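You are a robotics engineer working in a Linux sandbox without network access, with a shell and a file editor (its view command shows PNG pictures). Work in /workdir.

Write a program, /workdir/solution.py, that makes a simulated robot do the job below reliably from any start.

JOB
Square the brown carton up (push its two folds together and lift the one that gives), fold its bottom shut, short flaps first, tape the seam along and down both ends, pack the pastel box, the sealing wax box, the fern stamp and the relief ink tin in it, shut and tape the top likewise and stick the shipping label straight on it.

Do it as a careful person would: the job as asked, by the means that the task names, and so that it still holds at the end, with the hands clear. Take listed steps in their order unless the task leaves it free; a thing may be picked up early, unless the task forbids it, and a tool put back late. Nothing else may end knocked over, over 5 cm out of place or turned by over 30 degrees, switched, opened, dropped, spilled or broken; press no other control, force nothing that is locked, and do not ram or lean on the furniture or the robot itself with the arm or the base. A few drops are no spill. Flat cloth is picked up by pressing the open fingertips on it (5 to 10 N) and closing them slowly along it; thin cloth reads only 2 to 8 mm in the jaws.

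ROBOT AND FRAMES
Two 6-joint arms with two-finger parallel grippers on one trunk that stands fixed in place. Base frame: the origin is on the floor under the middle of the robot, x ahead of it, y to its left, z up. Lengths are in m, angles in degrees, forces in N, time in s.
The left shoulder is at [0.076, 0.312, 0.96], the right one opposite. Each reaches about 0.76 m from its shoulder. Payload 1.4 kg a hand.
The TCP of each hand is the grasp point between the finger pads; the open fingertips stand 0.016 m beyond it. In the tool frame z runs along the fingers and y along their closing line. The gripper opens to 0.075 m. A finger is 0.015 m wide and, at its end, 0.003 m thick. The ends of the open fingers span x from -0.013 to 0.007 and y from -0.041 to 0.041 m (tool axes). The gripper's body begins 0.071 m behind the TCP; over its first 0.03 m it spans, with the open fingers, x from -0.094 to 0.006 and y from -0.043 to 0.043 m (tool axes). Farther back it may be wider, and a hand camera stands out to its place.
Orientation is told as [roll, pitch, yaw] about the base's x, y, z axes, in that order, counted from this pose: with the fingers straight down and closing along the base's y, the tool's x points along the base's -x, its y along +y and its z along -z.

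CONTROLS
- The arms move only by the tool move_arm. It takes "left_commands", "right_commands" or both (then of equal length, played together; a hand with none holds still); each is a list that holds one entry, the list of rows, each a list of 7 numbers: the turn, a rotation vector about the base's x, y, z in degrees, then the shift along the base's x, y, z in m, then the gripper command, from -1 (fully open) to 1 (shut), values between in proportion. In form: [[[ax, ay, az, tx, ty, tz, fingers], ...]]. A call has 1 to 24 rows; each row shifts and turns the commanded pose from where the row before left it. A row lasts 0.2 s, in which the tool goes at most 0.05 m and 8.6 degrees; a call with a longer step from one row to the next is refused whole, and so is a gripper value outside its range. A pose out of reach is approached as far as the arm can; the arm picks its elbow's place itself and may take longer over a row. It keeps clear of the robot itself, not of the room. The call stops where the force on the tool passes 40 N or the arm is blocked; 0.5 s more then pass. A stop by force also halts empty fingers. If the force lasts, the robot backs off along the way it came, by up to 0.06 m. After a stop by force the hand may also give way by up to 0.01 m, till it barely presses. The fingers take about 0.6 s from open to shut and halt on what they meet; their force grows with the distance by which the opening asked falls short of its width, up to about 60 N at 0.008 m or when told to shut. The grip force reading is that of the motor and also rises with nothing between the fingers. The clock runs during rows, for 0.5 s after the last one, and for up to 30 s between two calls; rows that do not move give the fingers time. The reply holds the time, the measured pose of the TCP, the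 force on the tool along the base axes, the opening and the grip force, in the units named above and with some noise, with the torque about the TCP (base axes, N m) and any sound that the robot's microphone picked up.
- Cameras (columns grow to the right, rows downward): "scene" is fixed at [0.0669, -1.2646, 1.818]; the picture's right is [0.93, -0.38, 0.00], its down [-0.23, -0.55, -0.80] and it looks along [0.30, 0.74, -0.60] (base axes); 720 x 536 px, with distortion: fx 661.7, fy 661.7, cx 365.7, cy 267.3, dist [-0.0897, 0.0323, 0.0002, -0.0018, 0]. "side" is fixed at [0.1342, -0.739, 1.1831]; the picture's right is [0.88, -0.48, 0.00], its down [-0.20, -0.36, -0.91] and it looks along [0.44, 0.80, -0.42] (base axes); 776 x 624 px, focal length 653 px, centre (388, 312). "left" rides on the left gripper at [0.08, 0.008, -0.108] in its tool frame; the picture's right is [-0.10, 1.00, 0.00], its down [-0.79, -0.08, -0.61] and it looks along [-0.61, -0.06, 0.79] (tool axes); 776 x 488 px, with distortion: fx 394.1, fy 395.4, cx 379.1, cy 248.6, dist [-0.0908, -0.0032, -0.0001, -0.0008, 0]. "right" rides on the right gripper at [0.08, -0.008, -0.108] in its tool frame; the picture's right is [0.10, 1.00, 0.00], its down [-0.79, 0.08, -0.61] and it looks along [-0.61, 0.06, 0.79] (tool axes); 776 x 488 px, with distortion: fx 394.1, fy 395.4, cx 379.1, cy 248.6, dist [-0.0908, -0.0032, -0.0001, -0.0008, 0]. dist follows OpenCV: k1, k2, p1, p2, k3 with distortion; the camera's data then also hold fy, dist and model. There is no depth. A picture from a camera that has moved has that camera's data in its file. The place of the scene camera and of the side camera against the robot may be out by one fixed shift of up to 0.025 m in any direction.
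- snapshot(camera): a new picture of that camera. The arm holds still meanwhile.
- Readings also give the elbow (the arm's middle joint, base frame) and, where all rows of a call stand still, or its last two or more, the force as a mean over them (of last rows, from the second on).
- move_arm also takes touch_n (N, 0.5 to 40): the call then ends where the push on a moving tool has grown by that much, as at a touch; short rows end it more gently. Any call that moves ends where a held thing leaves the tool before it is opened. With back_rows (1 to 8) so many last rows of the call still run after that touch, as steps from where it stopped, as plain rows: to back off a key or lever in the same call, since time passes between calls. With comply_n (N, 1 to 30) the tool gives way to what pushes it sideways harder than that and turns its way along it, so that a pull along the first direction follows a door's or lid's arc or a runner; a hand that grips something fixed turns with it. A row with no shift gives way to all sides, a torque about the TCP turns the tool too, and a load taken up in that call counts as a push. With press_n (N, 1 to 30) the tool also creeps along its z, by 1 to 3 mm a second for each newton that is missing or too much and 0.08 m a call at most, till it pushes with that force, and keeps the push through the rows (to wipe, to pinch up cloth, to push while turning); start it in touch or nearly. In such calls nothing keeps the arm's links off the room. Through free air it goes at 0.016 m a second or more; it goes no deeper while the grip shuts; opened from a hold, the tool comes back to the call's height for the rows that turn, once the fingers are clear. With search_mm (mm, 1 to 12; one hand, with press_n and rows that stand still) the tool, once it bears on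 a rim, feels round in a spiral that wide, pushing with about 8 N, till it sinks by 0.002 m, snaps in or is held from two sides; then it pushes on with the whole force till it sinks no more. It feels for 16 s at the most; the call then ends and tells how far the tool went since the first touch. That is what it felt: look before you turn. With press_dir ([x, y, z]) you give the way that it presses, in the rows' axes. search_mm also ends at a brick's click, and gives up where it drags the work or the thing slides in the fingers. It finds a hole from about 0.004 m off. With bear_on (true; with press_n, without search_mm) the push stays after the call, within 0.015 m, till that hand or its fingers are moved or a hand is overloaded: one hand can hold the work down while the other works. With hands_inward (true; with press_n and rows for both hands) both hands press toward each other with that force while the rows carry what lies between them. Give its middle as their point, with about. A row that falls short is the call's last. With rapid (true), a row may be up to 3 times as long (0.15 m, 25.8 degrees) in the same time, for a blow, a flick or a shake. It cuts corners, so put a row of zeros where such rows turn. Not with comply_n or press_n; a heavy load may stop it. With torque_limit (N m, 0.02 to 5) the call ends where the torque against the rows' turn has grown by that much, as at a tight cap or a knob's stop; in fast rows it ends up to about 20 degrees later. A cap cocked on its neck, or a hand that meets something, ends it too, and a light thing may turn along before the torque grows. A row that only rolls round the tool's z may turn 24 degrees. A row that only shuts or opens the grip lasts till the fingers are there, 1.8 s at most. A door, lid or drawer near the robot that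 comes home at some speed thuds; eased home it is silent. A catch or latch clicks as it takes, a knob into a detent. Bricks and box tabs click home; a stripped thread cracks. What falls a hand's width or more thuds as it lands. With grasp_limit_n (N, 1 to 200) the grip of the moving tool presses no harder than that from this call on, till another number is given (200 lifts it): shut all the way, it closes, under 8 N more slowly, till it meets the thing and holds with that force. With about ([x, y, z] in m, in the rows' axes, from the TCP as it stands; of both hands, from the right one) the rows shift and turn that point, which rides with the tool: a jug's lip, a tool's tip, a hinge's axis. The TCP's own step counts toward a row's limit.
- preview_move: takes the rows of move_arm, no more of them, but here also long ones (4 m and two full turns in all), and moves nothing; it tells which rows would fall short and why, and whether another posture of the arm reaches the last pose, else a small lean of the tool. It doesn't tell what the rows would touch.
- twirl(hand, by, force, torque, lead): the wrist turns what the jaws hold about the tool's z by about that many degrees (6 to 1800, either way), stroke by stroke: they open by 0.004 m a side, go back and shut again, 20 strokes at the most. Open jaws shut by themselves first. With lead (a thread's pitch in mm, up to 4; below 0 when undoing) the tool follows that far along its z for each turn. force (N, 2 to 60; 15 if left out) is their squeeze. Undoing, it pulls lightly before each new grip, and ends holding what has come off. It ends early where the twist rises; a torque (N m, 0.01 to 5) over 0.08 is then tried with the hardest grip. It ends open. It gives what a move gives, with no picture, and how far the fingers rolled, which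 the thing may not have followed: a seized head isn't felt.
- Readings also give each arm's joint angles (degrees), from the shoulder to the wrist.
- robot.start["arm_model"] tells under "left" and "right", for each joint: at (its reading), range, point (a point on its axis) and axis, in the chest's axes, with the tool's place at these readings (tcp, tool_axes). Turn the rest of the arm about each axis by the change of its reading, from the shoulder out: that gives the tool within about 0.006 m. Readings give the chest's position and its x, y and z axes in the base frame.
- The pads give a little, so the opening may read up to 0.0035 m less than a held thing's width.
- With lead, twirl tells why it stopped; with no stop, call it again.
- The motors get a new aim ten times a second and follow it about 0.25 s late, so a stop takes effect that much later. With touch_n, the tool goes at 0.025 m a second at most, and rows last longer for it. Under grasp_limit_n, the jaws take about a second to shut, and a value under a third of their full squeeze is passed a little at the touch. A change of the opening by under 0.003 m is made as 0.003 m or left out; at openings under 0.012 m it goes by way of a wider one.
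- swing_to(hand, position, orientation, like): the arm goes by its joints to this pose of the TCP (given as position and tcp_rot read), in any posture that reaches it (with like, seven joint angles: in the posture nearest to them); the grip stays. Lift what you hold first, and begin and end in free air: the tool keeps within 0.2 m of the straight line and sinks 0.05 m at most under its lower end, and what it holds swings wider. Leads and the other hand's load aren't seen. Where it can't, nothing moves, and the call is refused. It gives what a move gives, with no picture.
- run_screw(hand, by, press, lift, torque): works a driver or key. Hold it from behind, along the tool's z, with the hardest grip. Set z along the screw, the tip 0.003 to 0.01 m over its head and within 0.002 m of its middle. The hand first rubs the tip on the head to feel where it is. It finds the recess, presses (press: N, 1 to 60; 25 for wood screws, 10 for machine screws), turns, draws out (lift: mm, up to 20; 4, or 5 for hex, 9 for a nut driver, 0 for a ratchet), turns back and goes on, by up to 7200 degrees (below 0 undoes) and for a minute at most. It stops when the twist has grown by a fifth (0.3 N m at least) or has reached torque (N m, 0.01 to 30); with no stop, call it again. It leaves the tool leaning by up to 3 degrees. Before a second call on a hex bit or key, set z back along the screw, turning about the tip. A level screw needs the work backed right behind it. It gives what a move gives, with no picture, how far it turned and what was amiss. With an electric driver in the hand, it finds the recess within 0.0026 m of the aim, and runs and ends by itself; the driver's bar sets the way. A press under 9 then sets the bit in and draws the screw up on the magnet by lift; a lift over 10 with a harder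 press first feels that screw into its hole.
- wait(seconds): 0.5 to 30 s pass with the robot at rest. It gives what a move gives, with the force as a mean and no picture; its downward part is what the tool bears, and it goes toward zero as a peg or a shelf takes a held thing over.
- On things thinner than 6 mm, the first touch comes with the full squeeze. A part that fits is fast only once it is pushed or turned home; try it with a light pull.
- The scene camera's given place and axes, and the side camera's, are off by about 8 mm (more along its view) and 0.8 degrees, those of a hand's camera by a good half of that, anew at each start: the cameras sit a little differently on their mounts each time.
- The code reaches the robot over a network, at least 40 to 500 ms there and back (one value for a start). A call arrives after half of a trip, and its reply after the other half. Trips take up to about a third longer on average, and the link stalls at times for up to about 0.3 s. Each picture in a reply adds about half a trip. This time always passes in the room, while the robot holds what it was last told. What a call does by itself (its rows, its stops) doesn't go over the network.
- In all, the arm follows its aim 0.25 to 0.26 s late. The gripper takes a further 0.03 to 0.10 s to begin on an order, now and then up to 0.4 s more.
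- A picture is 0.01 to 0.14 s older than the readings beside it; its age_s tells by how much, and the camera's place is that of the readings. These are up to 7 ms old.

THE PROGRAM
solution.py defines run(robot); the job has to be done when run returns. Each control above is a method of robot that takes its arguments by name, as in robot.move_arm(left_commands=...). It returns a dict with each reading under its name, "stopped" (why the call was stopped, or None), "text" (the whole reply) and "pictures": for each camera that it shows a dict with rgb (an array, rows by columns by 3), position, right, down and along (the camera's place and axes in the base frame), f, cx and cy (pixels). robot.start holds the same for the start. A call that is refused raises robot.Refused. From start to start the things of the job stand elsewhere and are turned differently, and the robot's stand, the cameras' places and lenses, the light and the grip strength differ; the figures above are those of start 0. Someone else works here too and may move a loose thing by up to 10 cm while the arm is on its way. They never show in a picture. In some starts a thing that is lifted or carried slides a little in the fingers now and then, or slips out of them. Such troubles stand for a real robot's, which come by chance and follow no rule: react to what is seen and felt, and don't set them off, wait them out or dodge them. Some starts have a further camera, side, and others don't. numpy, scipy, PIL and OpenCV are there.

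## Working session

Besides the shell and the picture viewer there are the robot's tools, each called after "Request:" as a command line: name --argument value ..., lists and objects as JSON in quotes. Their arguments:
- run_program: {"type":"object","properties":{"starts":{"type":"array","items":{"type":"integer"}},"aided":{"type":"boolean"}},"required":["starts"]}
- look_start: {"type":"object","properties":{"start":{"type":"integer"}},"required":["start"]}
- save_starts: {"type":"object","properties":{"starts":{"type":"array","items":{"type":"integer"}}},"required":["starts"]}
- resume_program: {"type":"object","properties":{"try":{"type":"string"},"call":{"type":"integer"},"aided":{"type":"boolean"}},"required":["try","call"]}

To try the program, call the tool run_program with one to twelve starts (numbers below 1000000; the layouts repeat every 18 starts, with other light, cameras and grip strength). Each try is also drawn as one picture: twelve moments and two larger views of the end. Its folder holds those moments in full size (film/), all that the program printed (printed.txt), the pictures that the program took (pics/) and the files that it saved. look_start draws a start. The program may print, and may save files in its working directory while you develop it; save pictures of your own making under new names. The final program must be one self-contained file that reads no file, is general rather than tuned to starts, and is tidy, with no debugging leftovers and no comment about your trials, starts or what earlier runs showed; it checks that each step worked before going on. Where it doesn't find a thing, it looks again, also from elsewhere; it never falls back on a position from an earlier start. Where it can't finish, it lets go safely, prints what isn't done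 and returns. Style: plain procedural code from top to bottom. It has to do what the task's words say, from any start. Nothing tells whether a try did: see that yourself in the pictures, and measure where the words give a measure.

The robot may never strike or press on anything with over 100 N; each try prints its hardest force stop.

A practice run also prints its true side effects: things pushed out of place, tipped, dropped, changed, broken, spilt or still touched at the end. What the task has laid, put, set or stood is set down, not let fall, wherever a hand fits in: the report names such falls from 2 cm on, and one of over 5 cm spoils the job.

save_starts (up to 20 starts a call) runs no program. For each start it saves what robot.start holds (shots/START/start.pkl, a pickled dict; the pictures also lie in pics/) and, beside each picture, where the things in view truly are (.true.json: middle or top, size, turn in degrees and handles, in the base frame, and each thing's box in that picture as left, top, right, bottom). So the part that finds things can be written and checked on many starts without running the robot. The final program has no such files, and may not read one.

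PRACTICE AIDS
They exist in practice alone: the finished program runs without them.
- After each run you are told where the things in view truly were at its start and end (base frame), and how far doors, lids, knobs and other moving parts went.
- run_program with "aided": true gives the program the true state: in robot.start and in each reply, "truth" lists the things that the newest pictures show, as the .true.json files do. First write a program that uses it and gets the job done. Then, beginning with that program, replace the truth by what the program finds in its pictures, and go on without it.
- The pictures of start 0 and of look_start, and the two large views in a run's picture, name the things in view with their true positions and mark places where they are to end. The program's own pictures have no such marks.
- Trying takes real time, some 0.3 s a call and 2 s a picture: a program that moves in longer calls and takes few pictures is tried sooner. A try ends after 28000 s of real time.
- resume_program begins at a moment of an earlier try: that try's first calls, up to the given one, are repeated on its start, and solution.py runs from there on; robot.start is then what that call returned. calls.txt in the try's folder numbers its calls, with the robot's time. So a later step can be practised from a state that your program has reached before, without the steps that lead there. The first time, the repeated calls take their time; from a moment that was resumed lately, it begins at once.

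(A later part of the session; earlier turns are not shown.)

```bash
cd /workdir; cat p/7_pack.py p/8_run.py p/9_dev.py
```

```text
# ---------------------------------------------------------------- packing

SLOTS = {"pastel box": (-0.035, 0.06, 0.056), "sealing wax box": (-0.035, -0.06, 0.056),
         "fern stamp": (-0.035, 0, 0.056), "relief ink tin": (-0.029, 0, 0.066)}  # of the hand, in the carton


def packing_pose(slot, up=0, lean=0):
    return np.add(slot, up * Z), about(X, 130 * slot[1]) @ leaning(0, lean)


def packing_spot():
    moments = [{"left": packing_pose(slot, up, lean)} for slot in SLOTS.values() for up, lean in ((0, 0), (0.06, 0), (0.17, 14))]
    return choose_spot("pack the carton", (0.41, 0, 0), range(-30, 16, 5), partial(room, **STANDING, foot=90),
                       partial(suits, moments=moments, width=0.06))


def pack(name):
    """Lowers one of the goods into its place in the carton, with the camera outside over the near flap."""
    def pose(up):
        leans = np.arange(0, 40, 2.0)
        poses = place(g.carton["spot"], packing_pose(SLOTS[name], up, leans))
        i = np.argmax(np.minimum(ease("left", poses), 5))
        return poses[0][i], poses[1][i]

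    if name not in g.goods:
        return
    pick("left", name, True)
    carry(pose(0.18))
    if locate_carton() > 0.02:
        go(left=pose(0.18))
    go(left=pose(0.17))
    settle("left", within=0.003)
    go(left=[pose(up) for up in (0.14, 0.1, 0.06, 0.025)], step=0.02)
    go(left=pose(0), step=0.008)
    log("   low", name, T(name)["centre"], T(name)["tilt"])
    let_go()
    go(left=[pose(up) for up in (0.06, 0.1, 0.15)], step=0.03)
    log("   in", name, within(g.carton["spot"], T(name)["centre"]), T(name)["tilt"])


# ---------------------------------------------------------------- the label

TOP = 2 * BODY


def label_pose(heading, roll, spot, ahead, height, pitch, push=0):
    """The left fingertips on the near end of the label, for a spot of its middle, tipped down by a pitch."""
    R = about(Y, pitch) @ leaning(heading, 90, roll)
    return place(spot, with_point(vector(ahead - 0.027, 0, height), R, push=push * Z))


def label_spot():
    return beside(g.carton["spot"], -0.033, 0, -90)


def take_label():
    """Pinches the label's free end and peels it off the feeder by tipping the wrist."""
    def pose(ahead, up, pitch, push=0):
        return label_pose(*style, g.feeder, ahead, LABEL[2] + up, pitch, push)

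    def choose():
        styles = options(range(-30, 31, 10), (90, -90))
        stations = [(g.feeder, ahead, LABEL[2] + up, pitch) for ahead, up, pitch in (
            (-0.045, 0.02, 20), (0, 0, 20), (0.002, 0.008, 52), (-0.004, 0.03, 48))]
        moments = [{"left": label_pose(*styles, *station)} for station in stations + [(label_spot(), 0, TOP + 0.012, 30)]]
        score = rate(moments, surroundings(["feeder"]) + TABLE_TOP, width=0.034)
        log("   label score", score)
        return best(styles.T, np.minimum(score, 3) - 0.1 * np.abs(styles[0]), "take the label", -9)

    park("right")
    look("left", grid(g.feeder, (0.06, 0.05), 0.02, LABEL[2]).reshape(-1, 3), 1, 0.2, 0.35)
    found = seek(partial(find_top, "label"), "left", g.feeder, 0.12)
    g.feeder = np.r_[found[:2], g.feeder[2] + wrap(found[2] - g.feeder[2], 180)]
    log("   label", g.feeder, T("shipping label"))
    style = choose()
    travel(left=pose(-0.045, 0.02, 20), jaws={"left": 0.034})
    go(left=pose(-0.03, 0, 20))
    settle("left")
    go(left=pose(0, 0, 20), step=0.01)
    settle("left")
    go(jaws={"left": 0}, rows=4, grasp_limit_n=200)
    for station in ((0.002, 0.008, 52, 1), (0.002, 0.012, 56, 2), (0.004, 0.016, 60, 3)):
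        go(left=pose(*station), turn=4, rows=3)
        log(T("shipping label"), T("label feeder"))
        if opening("left") < 0.0015:
            break
    else:
        raise Trouble("the label does not come off")
    g.label = style
    go(left=[pose(-0.004, 0.03, 48), pose(-0.025, 0.055, 38), pose(-0.06, 0.07, 28)], step=0.01)
    log(T("shipping label"), T("label feeder"))


def label_turn():
    """How far the label is turned in the left fingers, as the right camera sees it; None if it is not there."""
    (p, R), (flat, frame, _) = measured("left"), label_pose(*g.label, g.feeder, 0, LABEL[2], -5)
    picture = shoot("right")
    picture["pose"] = flat + frame @ R.T @ (picture["pose"][0] - p), frame @ R.T @ picture["pose"][1]
    found = find_top("label", [picture], g.feeder, (0.02, 0.02))
    log("   label turn", found, g.feeder)
    return None if found is None else wrap(found[2] - g.feeder[2], 180)


def lay_label(spot, height):
    """Lays the label down, far end first, and draws the lower finger out from under it."""
    pose, g.label = partial(label_pose, *g.label, spot), None
    go(left=pose(0, height + 0.05, 30), step=0.02)
    settle("left")
    for up in (0.035, 0.02, 0.012):
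        go(left=pose(0, height + up, 30), step=0.006)
        log(T("shipping label"))
    go(jaws={"left": 0.01}, rows=4)
    go(left=pose(-0.03, height + 0.012, 30), step=0.006)
    go(left=pose(-0.03, height + 0.07, 30))
    log(T("shipping label"), spot)


def return_label():
    if g.label is not None:
        travel(left=label_pose(*g.label, g.feeder, -0.03, LABEL[2] + 0.07, 30))
        lay_label(g.feeder, LABEL[2])


def stick_label():
    """Takes the label and lays it lengthwise on the carton's near top flap."""
    take_label()
    travel(left=label_pose(*g.label, label_spot(), 0, TOP + 0.08, 30))
    look("right", grid(label_spot(), (0.09, 0.05), 0.02, TOP + 0.03).reshape(-1, 3), 1, 0.25, 0.4)
    locate_carton()
    go(left=label_pose(*g.label, label_spot(), 0, TOP + 0.06, 30), step=0.02)
    g.label = g.label - (label_turn() or 0, 0)
    lay_label(label_spot(), TOP)


def rub_label():
    """Rubs the label down with the fingertips, and sees that it lies straight."""
    def pose(x, y, heading, lean, up=0, push=0):
        return place(spot, with_point(vector(x, y, TOP + up), leaning(heading, lean), (0.007, 0, 0.016), -push * Z))

    park("left")
    spot = seek(partial(find_top, "label", base=TOP - LABEL[2]), "right", label_spot(), 0.1)
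    askew = wrap(spot[2] - label_spot()[2], 180)
    spot[2] = label_spot()[2] + askew
    log("   stuck", spot, askew, T("shipping label"))
    hand = "right" if spot[1] < -0.06 else "left"
    if hand == "left":
        park("right")
    styles = options(range(-30, 101, 10), range(15, 51, 5))
    score = rate([{hand: pose(x, 0, *styles, up)} for x in (-0.04, 0.04) for up in (0, 0.03)], surroundings())
    style = best(styles.T, np.minimum(score, 6) - 0.05 * styles[1] - 0.01 * np.abs(styles[0]), "rub the label down", -9)
    travel(**{hand: pose(0.035, 0, *style, 0.03)}, jaws={hand: 0})
    settle(hand, within=0.003)
    for y in (0, 0.018, -0.018):
        go(**{hand: [pose(0.035, y, *style, 0.012), pose(0.035, y, *style)]}, step=0.012)
        go(**{hand: [pose(x, y, *style, 0, 5) for x in (0.035, -0.037)]}, step=0.008, rows=3)
        go(**{hand: [pose(-0.037, y, *style, up) for up in (0, 0.02)]}, rows=2)
        log(T("shipping label"))
    back_off(hand)
    if abs(askew) > 8:
        print(f"The label lies askew by {abs(askew):.0f} degrees.")


# ---------------------------------------------------------------- the job

def withdraw():
    """Draws the hands out of the work and sets down what they carry."""
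    def leave(hand):
        if hand in working:
            go(**{hand: measured(hand)}, rows=2)
            if not (g.held and g.held.hand == hand or {"left": g.label, "right": g.grip}[hand] is not None):
                go(jaws={hand: min(max(opening(hand) + 0.012, g.jaws[hand]), 0.075)}, rows=2, grasp_limit_n=200)
            back_off(hand)
            working.remove(hand)
            if hand in g.astray:
                rejoin(hand)

    working, tips = set(SIDE), {hand: point_of(hand) for hand in SIDE}
    for step in [partial(leave, hand) for hand in 2 * list(SIDE)] + [partial(put_back, tips), stow_gun, return_label]:
        try:
            step()
        except Trouble as trouble:
            print("While withdrawing:", trouble)


def attempt(step, *args):
    """Does a step.  If it fails, withdraws, sees what has become of the carton and tries again."""
    for failures in range(4):
        try:
            if failures:
                withdraw()
                park("left", "right")
                locate_carton("left")
            return step(*args)
        except Trouble as trouble:
            print(f"{step.__name__.replace('_', ' ')}: {trouble}")
            log("RETRY", step.__name__, trouble)
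    raise GiveUp(step.__name__.replace("_", " "))


def lay_for_standing():
    if lying_fit(g.carton["spot"][None])[0] < 2:
        goal = lying_spot(lying_stations, g.carton["spot"])
        transfer(partial(lying_stations, goal), {"spot": goal})


def topple():
    if g.carton["lying"]:
        return
    state = {**LYING, "foot": 90}
    goal = lying_spot(toppling_stations, (0.48, -0.14, -10), **state)
    transfer(partial(toppling_stations, goal), {**state, "spot": goal})
    if not g.carton["lying"]:
        raise Trouble("the carton does not lie")


def folding_spot():
    return standing_spot((0.44, -0.06, 0), g.carton["foot"], folding_moments("short", g.carton["foot"]))


def shut_and_tape():
    """Takes the carton to where it can be taped, folds the long flaps if they are not down, and tapes them."""
    if min(g.carton["flaps"][:2]) < 33:
        turn_to(taping_spot())
        fold_long_flaps()
    if min(g.carton["flaps"][:2]) < 70 and taping_fit(g.carton["spot"]) < -2:
        turn_to(taping_spot())
    tape_seam()


def close_end():
    attempt(turn_to, folding_spot())
    attempt(fold_short_flaps)
    attempt(shut_and_tape)


def job():
    survey()
    clear_goods()
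    attempt(ready_gun)
    attempt(square_up)
    attempt(lay_for_standing)
    attempt(stand_up, folding_spot())
    close_end()
    attempt(topple)
    attempt(stand_up, packing_spot())
    for name in SLOTS:
        attempt(pack, name)
    close_end()
    attempt(stick_label)
    attempt(rub_label)
    attempt(return_gun)
    park("left", "right")


def run(robot):
    begin(robot)
    try:
        job()
    except (Trouble, GiveUp, robot.Refused) as trouble:
        print("The job is not done:", trouble)
        withdraw()

# ================================================================ development harness
import pickle, os, copy, glob, time, traceback
np.set_printoptions(precision=3, suppress=True, linewidth=200)
D = SimpleNamespace(f=None, seen={}, step=0, skip=0, shots=0, quiet=False, first={})
def log(*a): print(*a, file=D.f, flush=True)
def ints(v): return ','.join(str(int(round(x))) for x in v)
def state(): return copy.deepcopy({k: v for k, v in g.__dict__.items() if k not in ('robot', 'reply')})
def T(name): return D.seen.get(name)
def note(r):
    for t in r.get('truth', []) or []: D.seen[t['name']] = t; D.first.setdefault(t['name'], t)
    extra = [l[:170] for l in r['text'].split('\n') if l and not l.startswith(('t:', 'left_', 'right_', 'chest', 'left joints allow', 'right joints allow', 'stops so far', 'picture', 'truth'))]
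    if extra and r.get('t', 0) > 0: log('   TEXT', extra)
class Proxy:
    def __init__(o, r): o.r = r; o.start = r.start; o.Refused = r.Refused
    def __getattr__(o, name):
        def call(**k):
            r = getattr(o.r, name)(**k); note(r)
            if name == 'snapshot':
                raw = dict(r['pictures'][k['camera']]); raw['rgb'] = cv2.imencode('.png', raw['rgb'])[1]
                pickle.dump((k['camera'], raw, {a: b for a, b in {**g.reply, **r}.items() if a not in ('pictures', 'text')}, state(), dict(D.seen)), open(f'shot{D.shots:03d}.pkl', 'wb')); log('   shot', D.shots, k['camera']); D.shots += 1
            if name == 'swing_to': log('   SWING', k['hand'])
            return r
        return call
def brief(h):
    p, R = measured(h); c, C, F = g.want[h]; w = opening(h)
    return f"{h[0].upper()} {ints(p*1000)} e{ints((p-c)*1000)}/{norm(rotvec(R@C.T)):.0f} F{ints(force(h))} m{slack(g.q[h]):.0f}" + (f' w{w*1000:.1f}' if 0 < w < 0.07 else '')
def true_carton():
    tr = [t for t in g.reply.get('truth', []) or [] if t['name'].startswith('brown carton') and 'centre' in t]
    w = [t['now'] if 'back' not in t['name'] else 180 - t['now'] for t in tr if t['name'].endswith('wall')]
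    if len(tr) < 3: return None
    th = D.th = np.mean(w) if w else getattr(D, 'th', 90); e = np.array([cosd(th), 0, sind(th)]); m = np.array([-sind(th), 0, cosd(th)]); L = []; M = []; fl = {}
    W = {'front': (0*X, -Z), 'right': (0.105*X+0.07*e, -m), 'back': (0.14*e, Z), 'left': (-0.105*X+0.07*e, m)}
    for t in tr:
        k = t['name'].split()[2:] or ['front', 'wall']; c, o = W[k[0]]; c = c + 0.00175*o
        if k[1] == 'wall':
            L.append(c); M.append(t['centre'])
            if 'axis' in t: L.append(c-0.1*Y); M.append(np.array(t['centre'])+0.1*np.array(t['axis']))
        else:
            s = Y if k[1] == 'top' else -Y; p = c+s*(0.0507 if k[0] in ('front', 'back') else 0.0467); fl[k[0][0]+k[1][0]] = t['now']
            L += [p, p+0.0356*(s*cosd(t['now'])-o*sind(t['now']))]; M += [t['pivot'], t['centre']]
    L = np.array(L); M = np.array(M); R = Rotation.align_vectors(M-M.mean(0), L-L.mean(0))[0].as_matrix()
    return M.mean(0)-R@L.mean(0)+R@(0.07*e), R, th, fl
def truth_line():
    t = true_carton()
    if t is None: return ''
    c, R, th, fl = t; up = max(abs(R[2, 1]), abs(R[2, 2]))
    return f" | c{ints(c*1000)} psi{wrap(azimuth(R[:,0])+90):.0f} th{th:.0f} " + (f'tilt{np.degrees(np.arccos(min(1,up))):.0f} ' if up < 0.9985 else '') + ' '.join(f'{k}{a:.0f}' for k, a in sorted(fl.items()) if min(abs(a), abs(a-90)) > 2.5)
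_go = go
def go(left=None, right=None, **k):
    try: _go(left, right, **k)
    finally:
        hands = [h for h, t in (('left', left), ('right', right)) if t is not None or h in (k.get('jaws') or {})]
        line = truth_line(); log(f"t{g.reply['t']:.1f}", *map(brief, hands), line if line != getattr(D, 'line', '') else ''); D.line = line
_route = route
def route(*a):
    r = _route(*a)
    if r[0] > 0.004: log(f'   lack {a[0]} {r[0]*1000:.0f}')
    return r
_begin = begin
def begin(robot):
    D.f = open('log.txt', 'w'); D.no = int(os.getcwd().split('start')[-1].split('_')[0]); D.t0 = time.time(); note(robot.start); _begin(Proxy(robot))
    if robot.start['t'] > 0:
        for f in sorted(glob.glob(f'/workdir/runs/*_start{D.no}/mark*.pkl'), reverse=True):
            t, pos, step, st, seen, first = pickle.load(open(f, 'rb'))
            if abs(t-robot.start['t']) < 0.35 and all(np.abs(np.array(pos[h])-robot.start[h+'_position']).max() < 0.002 for h in SIDE):
                g.__dict__.update(st); D.skip = step; D.seen = {**seen, **D.seen}; D.first = first; log('resumed', f); break
        else: log('NO MATCH'); raise SystemExit
def steps(*names):
    for name in names:
        def wrapped(*a, _f=globals()[name], _n=name, **k):
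            if D.quiet: return _f(*a, **k)
            D.step += 1
            if D.step < D.skip: return
            if D.step > getattr(D, 'last', 999) or time.time() > float(open('/workdir/deadline').read()): log('== DEADLINE'); raise SystemExit
            pickle.dump((g.reply['t'], {h: g.reply[h+'_position'] for h in SIDE}, D.step, state(), D.seen, D.first), open(f'mark{D.step:02d}.pkl', 'wb'))
            log(f"== {D.step} {_n} {' '.join(x for x in a if isinstance(x, str))} t={g.reply['t']:.1f} real={time.time()-D.t0:.0f}"); D.quiet = True
            try: return _f(*a, **k)
            except Exception: log('FAIL', traceback.format_exc(limit=-4)); raise
            finally: D.quiet = False
        wrapped.__name__ = name; globals()[name] = wrapped
def true_roller():
    t = [t for t in g.reply.get('truth', []) or [] if t['name'] == 'red tape gun']; c = true_carton()
    if not t or 'handles' not in t[0] or c is None: return ''
    psi = wrap(azimuth(c[1][:, 0])+90-g.carton['spot'][2], 180)+g.carton['spot'][2]; M = about(Z, psi); H = np.array(t[0]['handles'][0]); d = unit(np.array(t[0]['centre'])-H); n = unit(np.cross(d, np.cross(-M[:, 0], d)))
    gx = about(-n, 10.5)@d; return 'true ' + ints(1000*(H+0.235*gx-0.032*np.cross(n, gx)-c[0])@M)
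_locate = locate_carton
def locate_carton(*a, **k):
    r = _locate(*a, **k); t = true_carton(); c = g.carton; line = f"   LOCATED {ints(c['spot']*[1000,1000,1])} sq{c['square']:.0f} fl{ints(c['flaps'])} moved{r*1000:.0f}"
    if t is not None: line += f" err {ints((c['spot'][:2]-t[0][:2])*1000)},{wrap(c['spot'][2]-azimuth(t[1][:,0])-90,180):.1f} th{t[2]:.0f}"
    log(line); return r
_survey = survey
def survey():
    _survey(); log('table', g.table, 'board', within(g.table, origin(g.board))[0], 'gun', g.gun, 'feeder', g.feeder, 'offsets', *[a['offset'].round(1) for a in g.arm.values()])
    log('errors', *[f"{n.split()[0]} {ints((s[:2]-T(n)['centre'][:2])*1000)}" for n, s in {**g.goods, 'shipping label': g.feeder}.items() if T(n)])
_choose = choose_spot
def choose_spot(what, wish, *a):
    return np.array(wish, float) if not D.quiet and D.step+1 < D.skip else _choose(what, wish, *a)
STEPS = 'survey clear_goods ready_gun square_up lay_for_standing stand_up turn_to fold_short_flaps fold_long_flaps tape_seam topple pack stick_label rub_label return_gun'.split()
```

```bash
cd /workdir; ls runs/076_start16 runs/075_start36; grep -v -E 'shot|fit |^    [a-z~^]|^     *[~^]|^  File|^$' runs/076_start16/log.txt | cut -c1-220 | tail -120
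```

```text
runs/075_start36:
calls.txt
film
film.png
log.txt
mark11.pkl
mark12.pkl
mark13.pkl
mark14.pkl
mark15.pkl
mark16.pkl
mark17.pkl
mark18.pkl
mark19.pkl
mark20.pkl
mark21.pkl
mark22.pkl
mark23.pkl
mark24.pkl
mark25.pkl
pics
printed.txt
shot000.pkl
shot001.pkl
shot002.pkl
shot003.pkl
shot004.pkl
shot005.pkl
shot006.pkl
shot007.pkl
shot008.pkl
shot009.pkl
shot010.pkl
shot011.pkl
shot012.pkl
shot013.pkl
shot014.pkl
shot015.pkl
shot016.pkl
shot017.pkl
shot018.pkl
shot019.pkl
shot020.pkl
shot021.pkl
shot022.pkl
shot023.pkl
shot024.pkl
shot025.pkl
shot026.pkl
shot027.pkl
shot028.pkl
shot029.pkl
shot030.pkl
shot031.pkl
shot032.pkl
shot033.pkl
shot034.pkl
shot035.pkl
shot036.pkl
shot037.pkl
shot038.pkl
shot039.pkl
shot040.pkl
shot041.pkl
shot042.pkl
shot043.pkl
shot044.pkl
shot045.pkl
shot046.pkl
shot047.pkl
shot048.pkl
shot049.pkl
shot050.pkl
shot051.pkl
shot052.pkl
shot053.pkl
shot054.pkl
shot055.pkl
shot056.pkl
shot057.pkl
shot058.pkl
shot059.pkl
shot060.pkl
shot061.pkl
shot062.pkl
shot063.pkl
shot064.pkl
shot065.pkl
shot066.pkl
shot067.pkl
shot068.pkl
shot069.pkl
shot070.pkl
shot071.pkl
shot072.pkl
shot073.pkl
shot074.pkl
shot075.pkl
shot076.pkl
shot077.pkl
shot078.pkl
shot079.pkl
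shot080.pkl
shot081.pkl
shot082.pkl
shot083.pkl
shot084.pkl
shot085.pkl
shot086.pkl
shot087.pkl
shot088.pkl
shot089.pkl
shot090.pkl
shot091.pkl
shot092.pkl
shot093.pkl
shot094.pkl
shot095.pkl
shot096.pkl
solution.py

runs/076_start16:
calls.txt
film
film.png
log.txt
printed.txt
solution.py
resumed /workdir/runs/074_start16/mark11.pkl
== DEADLINE
```

```bash
cd /workdir; grep -v -E 'shot|fit |^    [a-z~^]|^     *[~^]|^  File|^$' runs/075_start36/log.txt | cut -c1-200 | sed -n 1,215p
```

```text
resumed /workdir/runs/074_start36/mark11.pkl
== 11 tape_seam  t=487.2 real=0
t488.8 R 457,-130,1025 e0,0,2/1 F1,1,-1 m32  | c476,-100,841 psi43 th87 bb53 fb53
t492.8 R 528,-544,817 e-1,-3,-3/1 F1,0,-1 m6 w60.5 
t494.0 R 531,-540,817 e2,1,-3/0 F0,0,-1 m6 w60.5 
t495.0 R 529,-538,820 e-1,3,0/1 F0,0,0 m6 w60.5 
t496.1 R 532,-543,824 e3,-3,4/1 F1,0,-2 m6 w60.5 
t499.2 R 533,-537,748 e0,0,3/0 F0,0,-1 m5 w60.5 
t500.2 R 531,-535,742 e-3,1,-3/1 F0,0,0 m5 w60.5 
t501.3 R 538,-540,748 e5,-3,3/1 F1,0,-2 m5 w60.5 
t502.3 R 534,-537,743 e1,-1,-2/0 F0,0,0 m5 w60.5 
t505.0 R 534,-538,743 e1,-1,-2/0 F0,0,-1 m5 w21.8 
   roll shift 4.00000000000008 0.448709
t507.4 R 530,-540,806 e-1,-1,-4/0 F0,0,0 m6 w21.8 
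t511.9 L 446,-63,979 e1,0,-1/0 F1,-1,-1 m29 
   LOCATED 476,-100,42 sq87 fl54,52,90,90 moved1 err 1,1,-0.6 th87
t517.1 L 441,-60,932 e-3,5,-8/2 F1,-1,-2 m34  | c476,-100,841 psi43 th87 bb53 fb56
t518.8 L 442,-61,924 e-3,4,-9/2 F0,0,-4 m34 w56.8  | c476,-101,841 psi42 th87 bb66 fb68
t520.3 L 441,-61,912 e-4,4,-12/2 F0,0,-6 m35 w43.9  | c476,-101,841 psi42 th87 bb81 fb83
t521.8 L 443,-63,904 e-2,1,-6/1 F1,-1,-9 m37 w43.9  | c476,-101,841 psi42 th87 
t523.3 L 444,-65,903 e-1,0,-7/1 F0,0,-10 m37 w43.9 
t531.4 R 668,-304,1036 e-2,2,3/1 F0,0,0 m9 w21.8 
t533.1 R 672,-310,981 e-1,0,2/1 F0,0,0 m12 w21.8 
      roller -2,-138,3 true 3,-142,12
   roll shift 0.40000000000010166 0.53104067
t534.8 R 671,-307,976 e0,0,-1/1 F0,0,0 m13 w21.8 
      roller 1,-135,-2 true 3,-143,7
t536.7 L 447,-67,902 e2,-3,0/1 F0,0,-11 m37 w43.9 R 659,-294,976 e-1,1,-2/2 F-1,2,-1 m17 w21.8 
      roller -2,-114,1 true 1,-123,9
   TEXT ['heard: rip']
t538.2 L 447,-69,903 e2,-4,0/1 F1,-1,-11 m37 w43.9 R 658,-293,974 e-3,1,-4/2 F-2,4,-1 m17 w21.8 
      roller -2,-112,0 true 2,-122,9
t539.6 R 657,-290,985 e-4,3,-10/3 F-3,3,-1 m16 w21.8  | c473,-97,841 psi43 th87 
      roller -2,-107,14 true -3,-123,20
t541.3 R 659,-289,1005 e-3,4,-10/3 F-3,3,0 m14 w21.8 
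      roller 0,-108,34 true 0,-121,43
t542.8 L 448,-68,902 e3,-4,0/1 F-1,1,-10 m37 w43.9 R 656,-289,1017 e-1,-3,-3/1 F0,1,-1 m15 w21.8 
      roller 1,-122,41 true 0,-123,49
t544.8 R 649,-281,1049 e-1,0,-6/1 F0,0,0 m15 w21.8 
      roller 1,-126,58 true -1,-124,62
t547.1 R 631,-261,1078 e0,0,-6/1 F1,1,0 m19 w21.8 
      roller 0,-116,73 true -1,-115,78
t549.6 R 601,-228,1095 e-1,0,-1/1 F1,1,-1 m27 w21.8 
      roller 1,-90,78 true 2,-89,82
t551.0 R 600,-228,1077 e0,-1,-6/1 F1,1,-1 m29 w21.8 
      roller -1,-91,59 true -2,-89,65
   TEXT ['heard: snap, rip']
t552.1 R 599,-227,1077 e1,-3,-6/1 F0,1,-4 m30 w21.8 
      roller 0,-90,58 true 0,-87,64
   TEXT ['heard: rip']
t553.4 R 595,-221,1078 e3,-4,1/1 F0,1,-7 m32 w21.8 
      roller 4,-87,63 true 5,-85,64
   TEXT ['heard: rip']
t556.5 R 555,-178,1082 e5,-4,1/2 F0,1,-6 m41 w21.8 
      roller 5,-35,64 true 7,-33,64
t558.1 L 448,-50,933 e3,0,1/0 F0,0,0 m41 w43.9 
   TEXT ['heard: rip']
t560.8 L 490,-8,928 e0,2,0/0 F0,0,0 m16 
t561.8 L 491,-16,911 e2,2,0/1 F0,-1,-1 m19 
t563.5 L 490,-15,898 e1,3,0/1 F0,-1,-9 m19 
   TEXT ['heard: rip, rip']
t567.7 R 486,-110,1095 e3,-5,0/2 F0,2,-7 m49 w21.8 
      roller -3,29,63 true 3,33,64
   TEXT ['heard: rip, rip, rip, rip']
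t572.4 R 410,-24,1103 e1,-4,-1/1 F-1,0,-5 m53 w21.8 
      roller -2,89,63 true 7,93,65
t573.8 R 404,-15,1107 e-1,-2,1/1 F-2,-2,3 m53 w21.8 
      roller 1,97,67 true 8,102,67
t576.6 R 366,27,1105 e-1,1,-3/0 F0,0,1 m53 w21.8 
      roller 0,103,72 true 8,108,74
   TEXT ['the left forearm leant on something, up to 6 N']
t580.1 R 336,58,1095 e15,-20,13/8 F-1,1,1 m53 w21.8 
      roller -5,97,84 true -5,102,86
   TEXT ['the left forearm leant on something, up to 14 N']
t583.4 R 326,65,1092 e40,-56,57/26 F-1,2,5 m45 w21.8 
      roller -9,106,83 true -31,119,81
   TEXT ['the left forearm leant on something, up to 16 N']
t585.6 R 322,73,1059 e42,-62,62/30 F1,2,5 m44 w22.1  | c472,-98,841 psi43 th87 
      roller -6,120,46 true -32,139,41
   TEXT ['the left forearm leant on something, up to 16 N']
t586.9 L 472,8,830 e-16,26,-68/14 F0,-1,-1 m19 R 294,123,993 e9,-11,3/4 F1,0,0 m45 w21.8  | c465,-106,841 psi47 th87 
      roller 3,131,16 true 27,143,14
t588.3 L 467,11,828 e-22,29,-71/16 F-1,0,0 m19 R 296,111,994 e13,-22,-6/8 F1,0,-1 m44 w21.8  | c464,-106,841 psi47 th87 
      roller -14,110,30 true 16,122,28
t589.8 R 307,113,979 e17,-26,-7/9 F0,0,0 m44 w21.8  | c468,-111,841 psi47 th87 
      roller -7,104,16 true 21,122,14
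t591.2 R 312,114,969 e17,-26,-5/9 F1,0,-1 m42 w21.8  | c468,-112,841 psi47 th87 
      roller -3,103,4 true 26,120,2
   TEXT ['heard: snap']
t592.6 L 475,4,832 e-13,22,-66/13 F0,-1,1 m19 R 307,131,975 e1,1,2/1 F1,0,-1 m41 w21.8 
      roller 26,152,-11 true 56,151,-13
FAIL Traceback (most recent call last):
<run_path>.Trouble: the gun is caught
RETRY shut_and_tape the gun is caught
t593.9 L 473,8,830 e-2,3,-2/1 F0,-1,0 m21 
t595.4 L 472,9,828 e-3,4,-4/2 F0,-1,0 m21 w11.9  | c465,-112,841 psi48 th87 
t598.9 L 499,53,860 e0,1,0/0 F0,0,0 m12 w11.9 
t600.1 R 309,130,977 e1,0,2/1 F0,0,0 m41 w21.8 
t603.7 R 289,113,1033 e-1,1,3/1 F0,0,0 m46 w21.8 
   lack right 5
t609.2 R 258,-28,1290 e-1,-4,6/2 F0,0,0 m46 w21.8 
t619.6 R 530,-540,815 e-1,-2,5/1 F2,1,-1 m6 w21.8 
t621.0 R 531,-542,767 e0,-3,2/1 F1,1,-1 m6 w21.8 
t622.7 R 530,-540,744 e0,-2,1/1 F2,1,-1 m6 w21.8 
t624.2 R 529,-541,743 e-2,-3,-2/1 F1,0,-2 m6 w21.8 
t626.0 R 528,-541,743 e-2,-2,-2/1 F1,0,-1 m6 w59.8 
t627.7 R 529,-541,816 e-2,-3,-4/1 F0,0,0 m6 w59.8 
t632.1 L 290,301,991 e0,1,1/0 F0,0,-2 m19 
t635.5 R 137,-517,991 e-1,-1,1/0 F0,0,-1 m16 
t638.0 L 312,126,1087 e0,1,-2/0 F0,0,0 m17 
   LOCATED 466,-112,48 sq87 fl87,87,90,90 moved20 err 1,0,-0.2 th87
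== 12 tape_seam  t=638.0 real=283
t648.8 R 534,-533,819 e0,3,-1/0 F0,0,1 m5 w59.8 
t649.8 R 533,-538,820 e-1,-1,0/0 F0,0,1 m5 w59.8 
t652.9 R 530,-540,744 e0,-2,-1/0 F1,0,-1 m5 w59.8 
t654.0 R 529,-536,740 e-2,2,-5/0 F0,0,1 m5 w59.8 
t655.0 R 528,-535,742 e-3,3,-3/1 F0,0,2 m5 w59.8 
t656.3 R 533,-542,751 e3,-4,6/1 F0,0,0 m5 w59.8 
t658.6 R 533,-541,751 e2,-3,6/1 F0,0,0 m5 w21.8 
   roll shift 5.60000000000007 0.44922113
t660.9 R 528,-540,811 e2,1,1/1 F0,0,0 m6 w21.8 
t663.8 L 432,-81,982 e1,0,2/0 F1,-1,-1 m28 
   LOCATED 466,-110,48 sq87 fl86,91,90,90 moved2 err 1,2,-0.3 th87
t668.5 L 427,-72,925 e-4,6,-15/3 F0,0,0 m34 
t669.9 L 423,-67,908 e-9,11,-26/5 F0,0,-2 m34 w56.8  | c465,-113,841 psi48 th87 
t671.4 L 424,-70,906 e-7,8,-18/4 F1,-1,-6 m35 w43.5  | c472,-112,841 psi47 th87 
t672.8 L 429,-76,904 e-2,3,-6/1 F1,0,-9 m37 w43.9  | c473,-114,841 psi47 th87 
t674.3 L 430,-78,903 e-1,0,-7/1 F0,1,-9 m37 w43.9  | c473,-113,841 psi47 th87 
t684.9 R 675,-296,1030 e-4,2,-5/1 F0,0,0 m-3 w21.8 
t686.5 R 680,-302,979 e-3,0,-1/1 F1,0,0 m1 w21.8 
      roller -4,-135,2 true 17,-134,14
   roll shift 0.20000000000010287 0.5784049
t688.1 R 680,-298,978 e-2,0,-1/1 F0,0,-1 m1 w21.8 
      roller 1,-134,0 true 18,-134,11
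t689.8 L 433,-81,902 e2,-2,-1/1 F0,1,-10 m37 w43.9 R 669,-289,977 e-1,-1,-2/1 F-1,2,-1 m8 w21.8  | c473,-113,841 psi48 th87 
      roller 0,-120,0 true 17,-123,11
t691.2 L 435,-81,902 e3,-3,-1/1 F0,0,-10 m37 w43.9 R 669,-288,976 e-2,0,-3/1 F-3,3,-1 m8 w21.8 
      roller -1,-118,-1 true 16,-123,10
   TEXT ['heard: rip']
t692.9 R 667,-284,988 e-4,3,-10/3 F-3,2,0 m6 w21.8  | c468,-106,841 psi49 th87 
      roller -1,-110,16 true 9,-123,26
t694.5 R 668,-284,1006 e-3,3,-11/3 F-3,2,0 m3 w21.8 
      roller 0,-111,34 true 9,-123,44
t696.0 L 435,-82,903 e3,-3,-1/1 F-1,1,-9 m37 w43.9 R 667,-285,1018 e-1,-1,-4/1 F0,0,0 m5 w21.8 
      roller 2,-124,40 true 11,-125,51
t698.2 R 660,-278,1050 e0,0,-7/1 F0,0,0 m5 w21.8 
      roller 0,-127,58 true 9,-127,70
t700.5 R 638,-259,1083 e-1,0,-4/1 F0,0,0 m11 w21.8 
      roller 1,-117,76 true 12,-116,89
t703.0 R 605,-229,1095 e0,0,-1/1 F1,1,0 m22 w21.8 
      roller 0,-91,76 true 12,-90,88
t704.2 R 604,-230,1075 e0,-2,-10/1 F1,1,-1 m24 w21.8 
      roller -4,-90,57 true 9,-90,69
   TEXT ['heard: rip']
t705.2 R 605,-229,1070 e2,-4,-14/2 F1,1,-3 m25 w21.8  | c469,-106,841 psi49 th87 
      roller -2,-90,52 true 9,-89,65
t706.7 R 599,-221,1073 e2,-3,0/1 F0,1,-6 m28 w21.8 
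      roller 4,-86,63 true 16,-85,66
t709.6 R 557,-184,1078 e5,-4,2/2 F0,1,-6 m36 w21.8 
      roller 6,-38,63 true 19,-40,65
t711.2 L 432,-63,936 e2,0,3/1 F0,0,0 m41 w43.9 
t713.9 L 471,-19,929 e-1,0,0/0 F0,1,0 m23 
t715.0 L 472,-27,911 e2,1,0/0 F0,-1,-1 m23 
t716.6 L 471,-26,899 e1,1,0/1 F0,-1,-9 m23 
   TEXT ['heard: snap']
t721.1 R 480,-119,1090 e3,-3,1/2 F-1,0,-5 m49 w21.8 
      roller 0,29,63 true 17,29,65
t725.8 R 395,-45,1097 e1,-5,-1/1 F1,2,-8 m50 w21.8 
      roller -6,90,63 true 14,94,65
t727.4 R 387,-32,1096 e-2,0,-4/1 F-1,-1,2 m51 w21.8  | c468,-106,841 psi49 th87 
      roller -2,100,62 true 21,107,62
t730.0 R 349,5,1102 e-2,0,0/0 F1,1,-1 m49 w21.8 
      roller 2,100,75 true 24,109,76
t733.5 R 295,52,1073 e-1,0,-1/0 F1,0,0 m45 w21.8  | c469,-106,841 psi49 th87 
      roller 0,116,71 true 26,130,72
t736.3 R 263,80,1034 e-1,-1,-1/0 F2,0,-1 m41 w21.8 
      roller -1,129,56 true 24,143,56
t738.0 R 262,83,1012 e-1,0,0/0 F1,0,-1 m39 w21.8 
      roller 2,129,37 true 27,141,37
t739.4 L 467,-26,898 e-3,1,-1/1 F0,0,-11 m23 R 275,68,1012 e5,-8,2/3 F1,0,-1 m37 w21.8 
      roller -6,104,43 true 19,121,41
t740.8 L 461,-26,898 e-9,1,-1/3 F-1,0,-12 m23 R 276,70,1002 e4,-8,-2/4 F4,-2,-2 m37 w21.8  | c468,-106,841 psi49 th87 
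      roller -6,103,35 true 20,119,34
t742.3 R 279,73,988 e5,-8,0/4 F4,-2,-1 m36 w21.8 
      roller -1,103,20 true 26,120,18
t743.8 R 281,72,971 e4,-8,-2/4 F4,-2,-2 m35 w21.8 
      roller -1,103,1 true 25,119,-1
t745.3 L 463,-27,898 e-8,0,-1/2 F1,-1,-11 m23 R 287,70,977 e-2,0,3/1 F3,0,-2 m34 w21.8 
      roller 10,124,-4 true 34,122,-5
t747.2 R 298,54,1000 e0,1,4/1 F2,0,-2 m33 w21.8 
      roller 7,130,-1 true 30,126,-1
t749.0 R 312,35,1014 e-1,-1,3/1 F3,1,-3 m33 w21.8 
      roller 0,131,0 true 24,124,0
t751.0 R 333,16,1027 e-2,1,3/1 F3,1,-3 m34 w21.8 
      roller 2,137,0 true 24,131,-1
t752.5 R 321,23,1021 e-2,0,-3/0 F1,0,-1 m34 w21.8 
      roller -4,149,-6 true 20,141,-6
t754.7 R 322,25,1129 e-2,0,2/1 F1,0,-1 m53 w21.8 
      roller 1,151,102 true 25,144,102
t756.2 L 465,-27,904 e-5,1,0/2 F1,-1,-2 m23 
t759.9 L 494,-3,980 e-1,0,4/1 F0,1,0 m20 
t762.8 R 524,-159,1147 e-3,-1,-5/1 F0,-1,1 m32 w21.8 
      roller -3,1,125 true 14,-12,126
   heard ['rip'] ['rip', 'snap'] []
t765.1 R 611,-322,1133 e-4,-1,1/1 F0,0,0 m3 w21.8 
   roll shift 0.6000000000001005 0.5362959
t767.8 R 556,-304,1257 e-3,-1,1/0 F1,1,1 m3 w21.8 
t776.0 R 523,-540,810 e-3,1,0/0 F0,0,0 m6 w21.8 
t777.5 R 525,-543,768 e-1,-2,3/0 F1,0,-1 m6 w21.8 
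t779.1 R 530,-545,754 e4,-4,11/2 F1,0,-1 m6 w21.8 
t780.6 R 531,-546,755 e5,-5,10/2 F0,0,-3 m6 w21.8 
t782.8 R 528,-544,753 e2,-3,8/1 F0,0,-2 m6 w59.8 
t784.4 R 522,-541,817 e-3,0,-3/1 F0,0,1 m6 w59.8 
t786.2 L 488,1,1034 e-1,2,-1/0 F0,0,0 m20 
t790.5 L 362,-32,1128 e-1,2,1/0 F0,0,1 m10 
```

```bash
cd /workdir; grep -v -E 'shot|fit |^    [a-z~^]|^     *[~^]|^  File|^$' runs/075_start36/log.txt | cut -c1-170 | sed -n '216,2000p' | awk '/^== /{p=($3=="tape_seam"); print} p&&/roller|heard|TEXT|roll shift|LOCATED|w21.8/{print}' | grep -v -E '^t[0-9.]+ R' | tr -s ' ' | paste -sd' ' | fold -w 4000 | cut -c1-4000
```

```text
== 13 tape_seam t=820.2 real=628  roll shift 4.200000000000078 0.510694  LOCATED 469,-104,48 sq87 fl86,91,91,90 moved3 err 1,2,-0.7 th87  roller -4,-133,3 true 0,-128,16  roll shift 0.8000000000000993 0.5104494  roller -1,-132,1 true -1,-129,11 t867.1 L 435,-76,903 e1,-3,-1/1 F0,0,-10 m38 w43.9 R 674,-282,976 e-3,-1,0/1 F-1,2,0 m6 w21.8 | c477,-107,841 psi49 th87   roller 0,-122,-2 true 0,-121,10  TEXT ['heard: rip'] t868.6 L 438,-79,903 e4,-6,-1/2 F0,0,-10 m38 w43.9 R 672,-276,974 e-6,5,-3/3 F-3,2,0 m6 w21.8 | c472,-99,841 psi50 th87   roller 0,-112,1 true -8,-121,11  TEXT ['heard: rip']  roller 0,-112,14 true -9,-121,22  TEXT ['heard: rip']  roller 0,-112,34 true -8,-121,43 t873.2 L 439,-78,902 e5,-6,-1/2 F-1,2,-9 m38 w43.9 R 673,-278,1015 e-1,1,-5/1 F0,0,0 m2 w21.8   roller 2,-124,39 true -8,-125,46  roller -1,-129,59 true -11,-128,70  roller 2,-118,77 true -7,-118,87  roller 0,-91,75 true -6,-91,85  roller -1,-91,57 true -10,-91,68  TEXT ['heard: rip']  roller -1,-91,54 true -9,-92,63  roller 3,-86,63 true -4,-87,64  TEXT ['heard: rip, rip']  roller 3,-36,63 true -2,-36,65  TEXT ['heard: rip, rip']  roller 1,31,64 true 1,32,65  TEXT ['heard: rip, rip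, rip']  roller -4,90,63 true 0,92,65  roller -1,99,65 true 4,103,65  roller 1,100,78 true 6,107,78  roller 1,117,70 true 9,126,71  roller 1,128,56 true 10,139,56  roller 0,129,38 true 10,138,37 t917.0 L 469,-22,898 e-4,0,-1/1 F0,0,-11 m23 R 277,72,1011 e4,-4,0/3 F3,0,-2 m37 w21.8   roller -6,107,39 true 3,120,40  TEXT ['heard: rip'] t918.4 L 460,-22,898 e-13,0,-1/4 F0,1,-12 m23 R 279,74,1008 e3,-5,1/3 F5,-2,-2 m38 w21.8   roller -3,106,37 true 7,120,37  TEXT ['heard: rip']  roller 0,106,20 true 9,120,20  TEXT ['heard: rip']  roller 1,106,2 true 10,119,2 t922.9 L 464,-23,899 e-8,-1,0/2 F1,-1,-10 m23 R 287,72,979 e0,2,4/1 F2,0,-1 m33 w21.8   roller 8,123,-4 true 17,121,-5  roller 3,130,0 true 10,127,-1  roller 1,130,-2 true 8,125,-1  roller 1,136,-1 true 9,133,-2  roller -5,148,-7 true 3,141,-8  TEXT ['heard: snap']  roller 0,151,103 true 8,146,102  roller -3,0,127 true -5,-9,127  heard ['rip', 'rip'] ['rip', 'rip', 'rip', 'rip', 'rip', 'rip', 'rip', 'rip', 'rip'] ['rip', 'rip', 'rip']  roll shift 0.8000000000000993 0.49166965  LOCATED 472,-98,50 sq87 fl90,91,91,90 moved8 err 0,1,-0.2 th87 == 14 topple t=967.3 real=1006 == 15 stand_up t=1037.2 real=1144 == 16 pack pastel box t=1082.0 real=1207 == 17 pack sealing wax box t=1118.5 real=1269 == 18 pack fern stamp t=1150.0 real=1328 == 19 pack relief ink tin t=1181.1 real=1388 == 20 pack relief ink tin t=1225.7 real=1457 == 21 turn_to t=1225.7 real=1460 == 22 fold_short_flaps t=1258.3 real=1510 == 23 turn_to t=1319.4 real=1619 == 24 fold_long_flaps t=1363.0 real=1686 == 25 tape_seam t=1413.1 real=1789  roll shift 2.6000000000000885 0.48856354  LOCATED 474,-100,40 sq93 fl53,52,90,90 moved0 err 0,0,-0.3 th87  roller -1,-138,3 true 3,-144,13  roll shift 0.6000000000001005 0.5588994  roller 0,-135,-1 true 3,-143,10 t1470.3 L 443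,-66,834 e0,-2,0/1 F0,0,-11 m42 w43.9 R 649,-297,907 e-2,4,-2/2 F-1,1,-1 m24 w21.8   roller 0,-113,2 true 2,-122,12  TEXT ['heard: rip'] t1471.7 L 445,-68,834 e1,-4,0/1 F0,0,-10 m42 w43.9 R 648,-296,906 e-3,4,-2/2 F-2,3,0 m24 w21.8   roller -1,-111,1 true 4,-121,13  TEXT ['heard: rip']  roller -1,-111,16 true 3,-122,26  TEXT ['heard: rip']  roller 0,-111,34 true 4,-122,44 t1476.2 L 445,-68,834 e2,-4,0/1 F-1,1,-9 m42 w43.9 R 649,-296,947 e0,0,-3/1 F0,0,0 m24 w21.8   roller 2,-122,39 true 3,-123,50  roller 1,-127,58 true 3,-127,69  roller 2,-115,78 true 5,-116,88  roller -1,-91,75 true 2,-90,86  roller -3,-89,58 true 0,-89,69  roller -4,-90,52 true 0,-89,64  TEXT ['heard: rip']  roller 6,-84,62 true 11,-83,64  TEXT ['heard: rip']  roller 5,-38,65 true 9,-37,65  TEXT ['heard: rip, rip']  roller -1,31,63 true 7,34,65  TEXT ['heard: rip, rip, rip, rip']  roller -3,89,64 true 6,95,65  roller -3,98,66 true 7,105,65  roller 1,99,71 true 12,106,72  roller 0,116,72 true 11,128,73  roller 1,130,57 true 11,141,58  roller 2,1
27,40 true 12,139,38  TEXT ['heard: rip'] t1520.0 L 485,-18,829 e-4,0,-1/1 F0,0,-11 m19 R 309,100,940 e5,-6,0/2 F1,-1,0 m31 w21.8   roller -5,107,38 true 6,121,37 t1521.5 L 478,-16,828 e-11,3,-2/4 F0,0,-12 m19 R 310,101,936 e3,-8,0/3 F3,-3,-1 m31 w21.8   roller -4,106,35 true 6,121,35  TEXT ['heard: rip']  roller 0,106,19 true 10,123,16  TEXT ['heard: rip']  roller 0,106,4 true 11,122,1 t1525.9 L 480,-18,829 e-9,0,-1/3 F1,-1,-10 m19 R 319,99,907 e0,0,2/1 F0,0,0 m23 w21.8   roller 7,122,-5 true 17,123,-8  roller 4,129,1 true 14,128,-1  roller 2,132,0 true 11,132,-2  roller 2,134,0 true 12,130,-1  roller -4,148,-4 true 6,144,-5  TEXT ['heard: snap']  roller 0,152,99 true 11,150,99  roller -4,-2,128 true 2,-11,129  heard ['rip', 'rip'] ['rip', 'rip', 'rip', 'rip',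 'rip', 'rip', 'rip', 'rip', 'rip'] ['rip', 'rip', 'rip']  roll shift 5.200000000000073 0.49142504  LOCATED 474,-101,41 sq93 fl88,90,89,90 moved2 err 0,-1,-0.2 th87 == DEADLINE
```

```bash
cd /workdir; sed -n 1,60p p/2_vision.py
```

```text
# ---------------------------------------------------------------- the things

LONG, SHORT, CARD = 0.105, 0.07, 0.0035  # half the carton's length and width between creases; its card
LONG_CREASE, SHORT_CREASE, FLAP = 0.0507, 0.0467, 0.0712  # creases from the carton's middle; flap length
TUBE, BODY = LONG_CREASE + FLAP, 0.0535  # half the carton's height with flaps out, and with flaps shut
BLUE, BROWN = np.array([4.39, 4.6, 4.81]), np.array([5.06, 4.86, 4.54])  # table and card, as log RGB
UNSEEN = BLUE - 0.55
GOODS = {"relief ink tin": (0.05, 0.05, 0.035), "pastel box": (0.085, 0.048, 0.022),
         "sealing wax box": (0.075, 0.036, 0.02), "fern stamp": (0.056, 0.044, 0.024)}
LABEL = (0.09, 0.06, 0.075)  # its length, its width, and its height on the feeder
HUB, ROLLER = np.array([0.1894, 0.0265, 0]), np.array([0.295, -0.032, 0])  # from the end of the gun's handle
GUN_HEIGHT = 0.029  # of its middle, where it lies


def carton_level(carton):
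    """Height of the carton's middle."""
    return CARD + SHORT * sind(carton["square"]) if carton["lying"] else BODY if carton["foot"] else TUBE


def carton_solids(**changes):
    """Walls and flaps of the carton.  Its spot is under its middle, with y along the long walls.

    It stands on its foot end or lies with that end toward the spot's x.  "square" is the angle between its
    walls and "foot" that of the flaps at the foot end; "flaps" has those of the other end: the near and the
    far long flap, the right and the left short one.
    """
    if g.carton is None:
        return []
    carton = {**g.carton, **changes}
    slant = np.array([cosd(carton["square"]), 0, sind(carton["square"])])
    across, solids = np.cross(slant, Y), []
    walls = (-SHORT * slant, X, -Z), (SHORT * slant, -X, Z), (LONG * X, slant, -across), (-LONG * X, -slant, across)
    sizes = [(LONG, LONG_CREASE)] * 2 + [(SHORT, SHORT_CREASE)] * 2
    for (centre, along, out), (length, crease), flap_angle in zip(walls, sizes, carton["flaps"]):
        centre = centre + CARD / 2 * out
        solids.append((centre, np.c_[along, Y, out], (length, crease, CARD / 2)))
        for way, angle in ((-Y, flap_angle), (Y, carton["foot"])):
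            flap = way * cosd(angle) - out * sind(angle)
            solids.append((centre + crease * way + FLAP / 2 * flap, np.c_[along, flap, np.cross(along, flap)],
                           (length - CARD, FLAP / 2, CARD / 2)))
    middle = at(carton["spot"], carton_level(carton) * Z)
    R = about(Z, carton["spot"][2]) @ (np.c_[-Y, X, Z] if carton["lying"] else np.c_[-Y, -Z, X])
    return [(middle + R @ centre, R @ frame, np.array(half)) for centre, frame, half in solids]


def carton_points(**changes):
    """Points all over the carton."""
    steps = options(np.linspace(-1, 1, 6), (-1, 1), [0]).T
    return np.vstack([middle + steps * half @ R.T for middle, R, half in carton_solids(**changes)])


TABLE_TOP = [block(ZERO, (0.5, 0, -0.5), (1, 1.5, 0.5))]


def surroundings(but=()):
    """All that stands on the table besides the carton, as solids."""
    solids = [block(ZERO, (0.5, 0, 0.04), (1, 1.5, 0.04))]
    if g.feeder is not None:
        solids = [block(g.feeder, (0.045, 0, 0.037), (0.06, 0.058, 0.037)),
```

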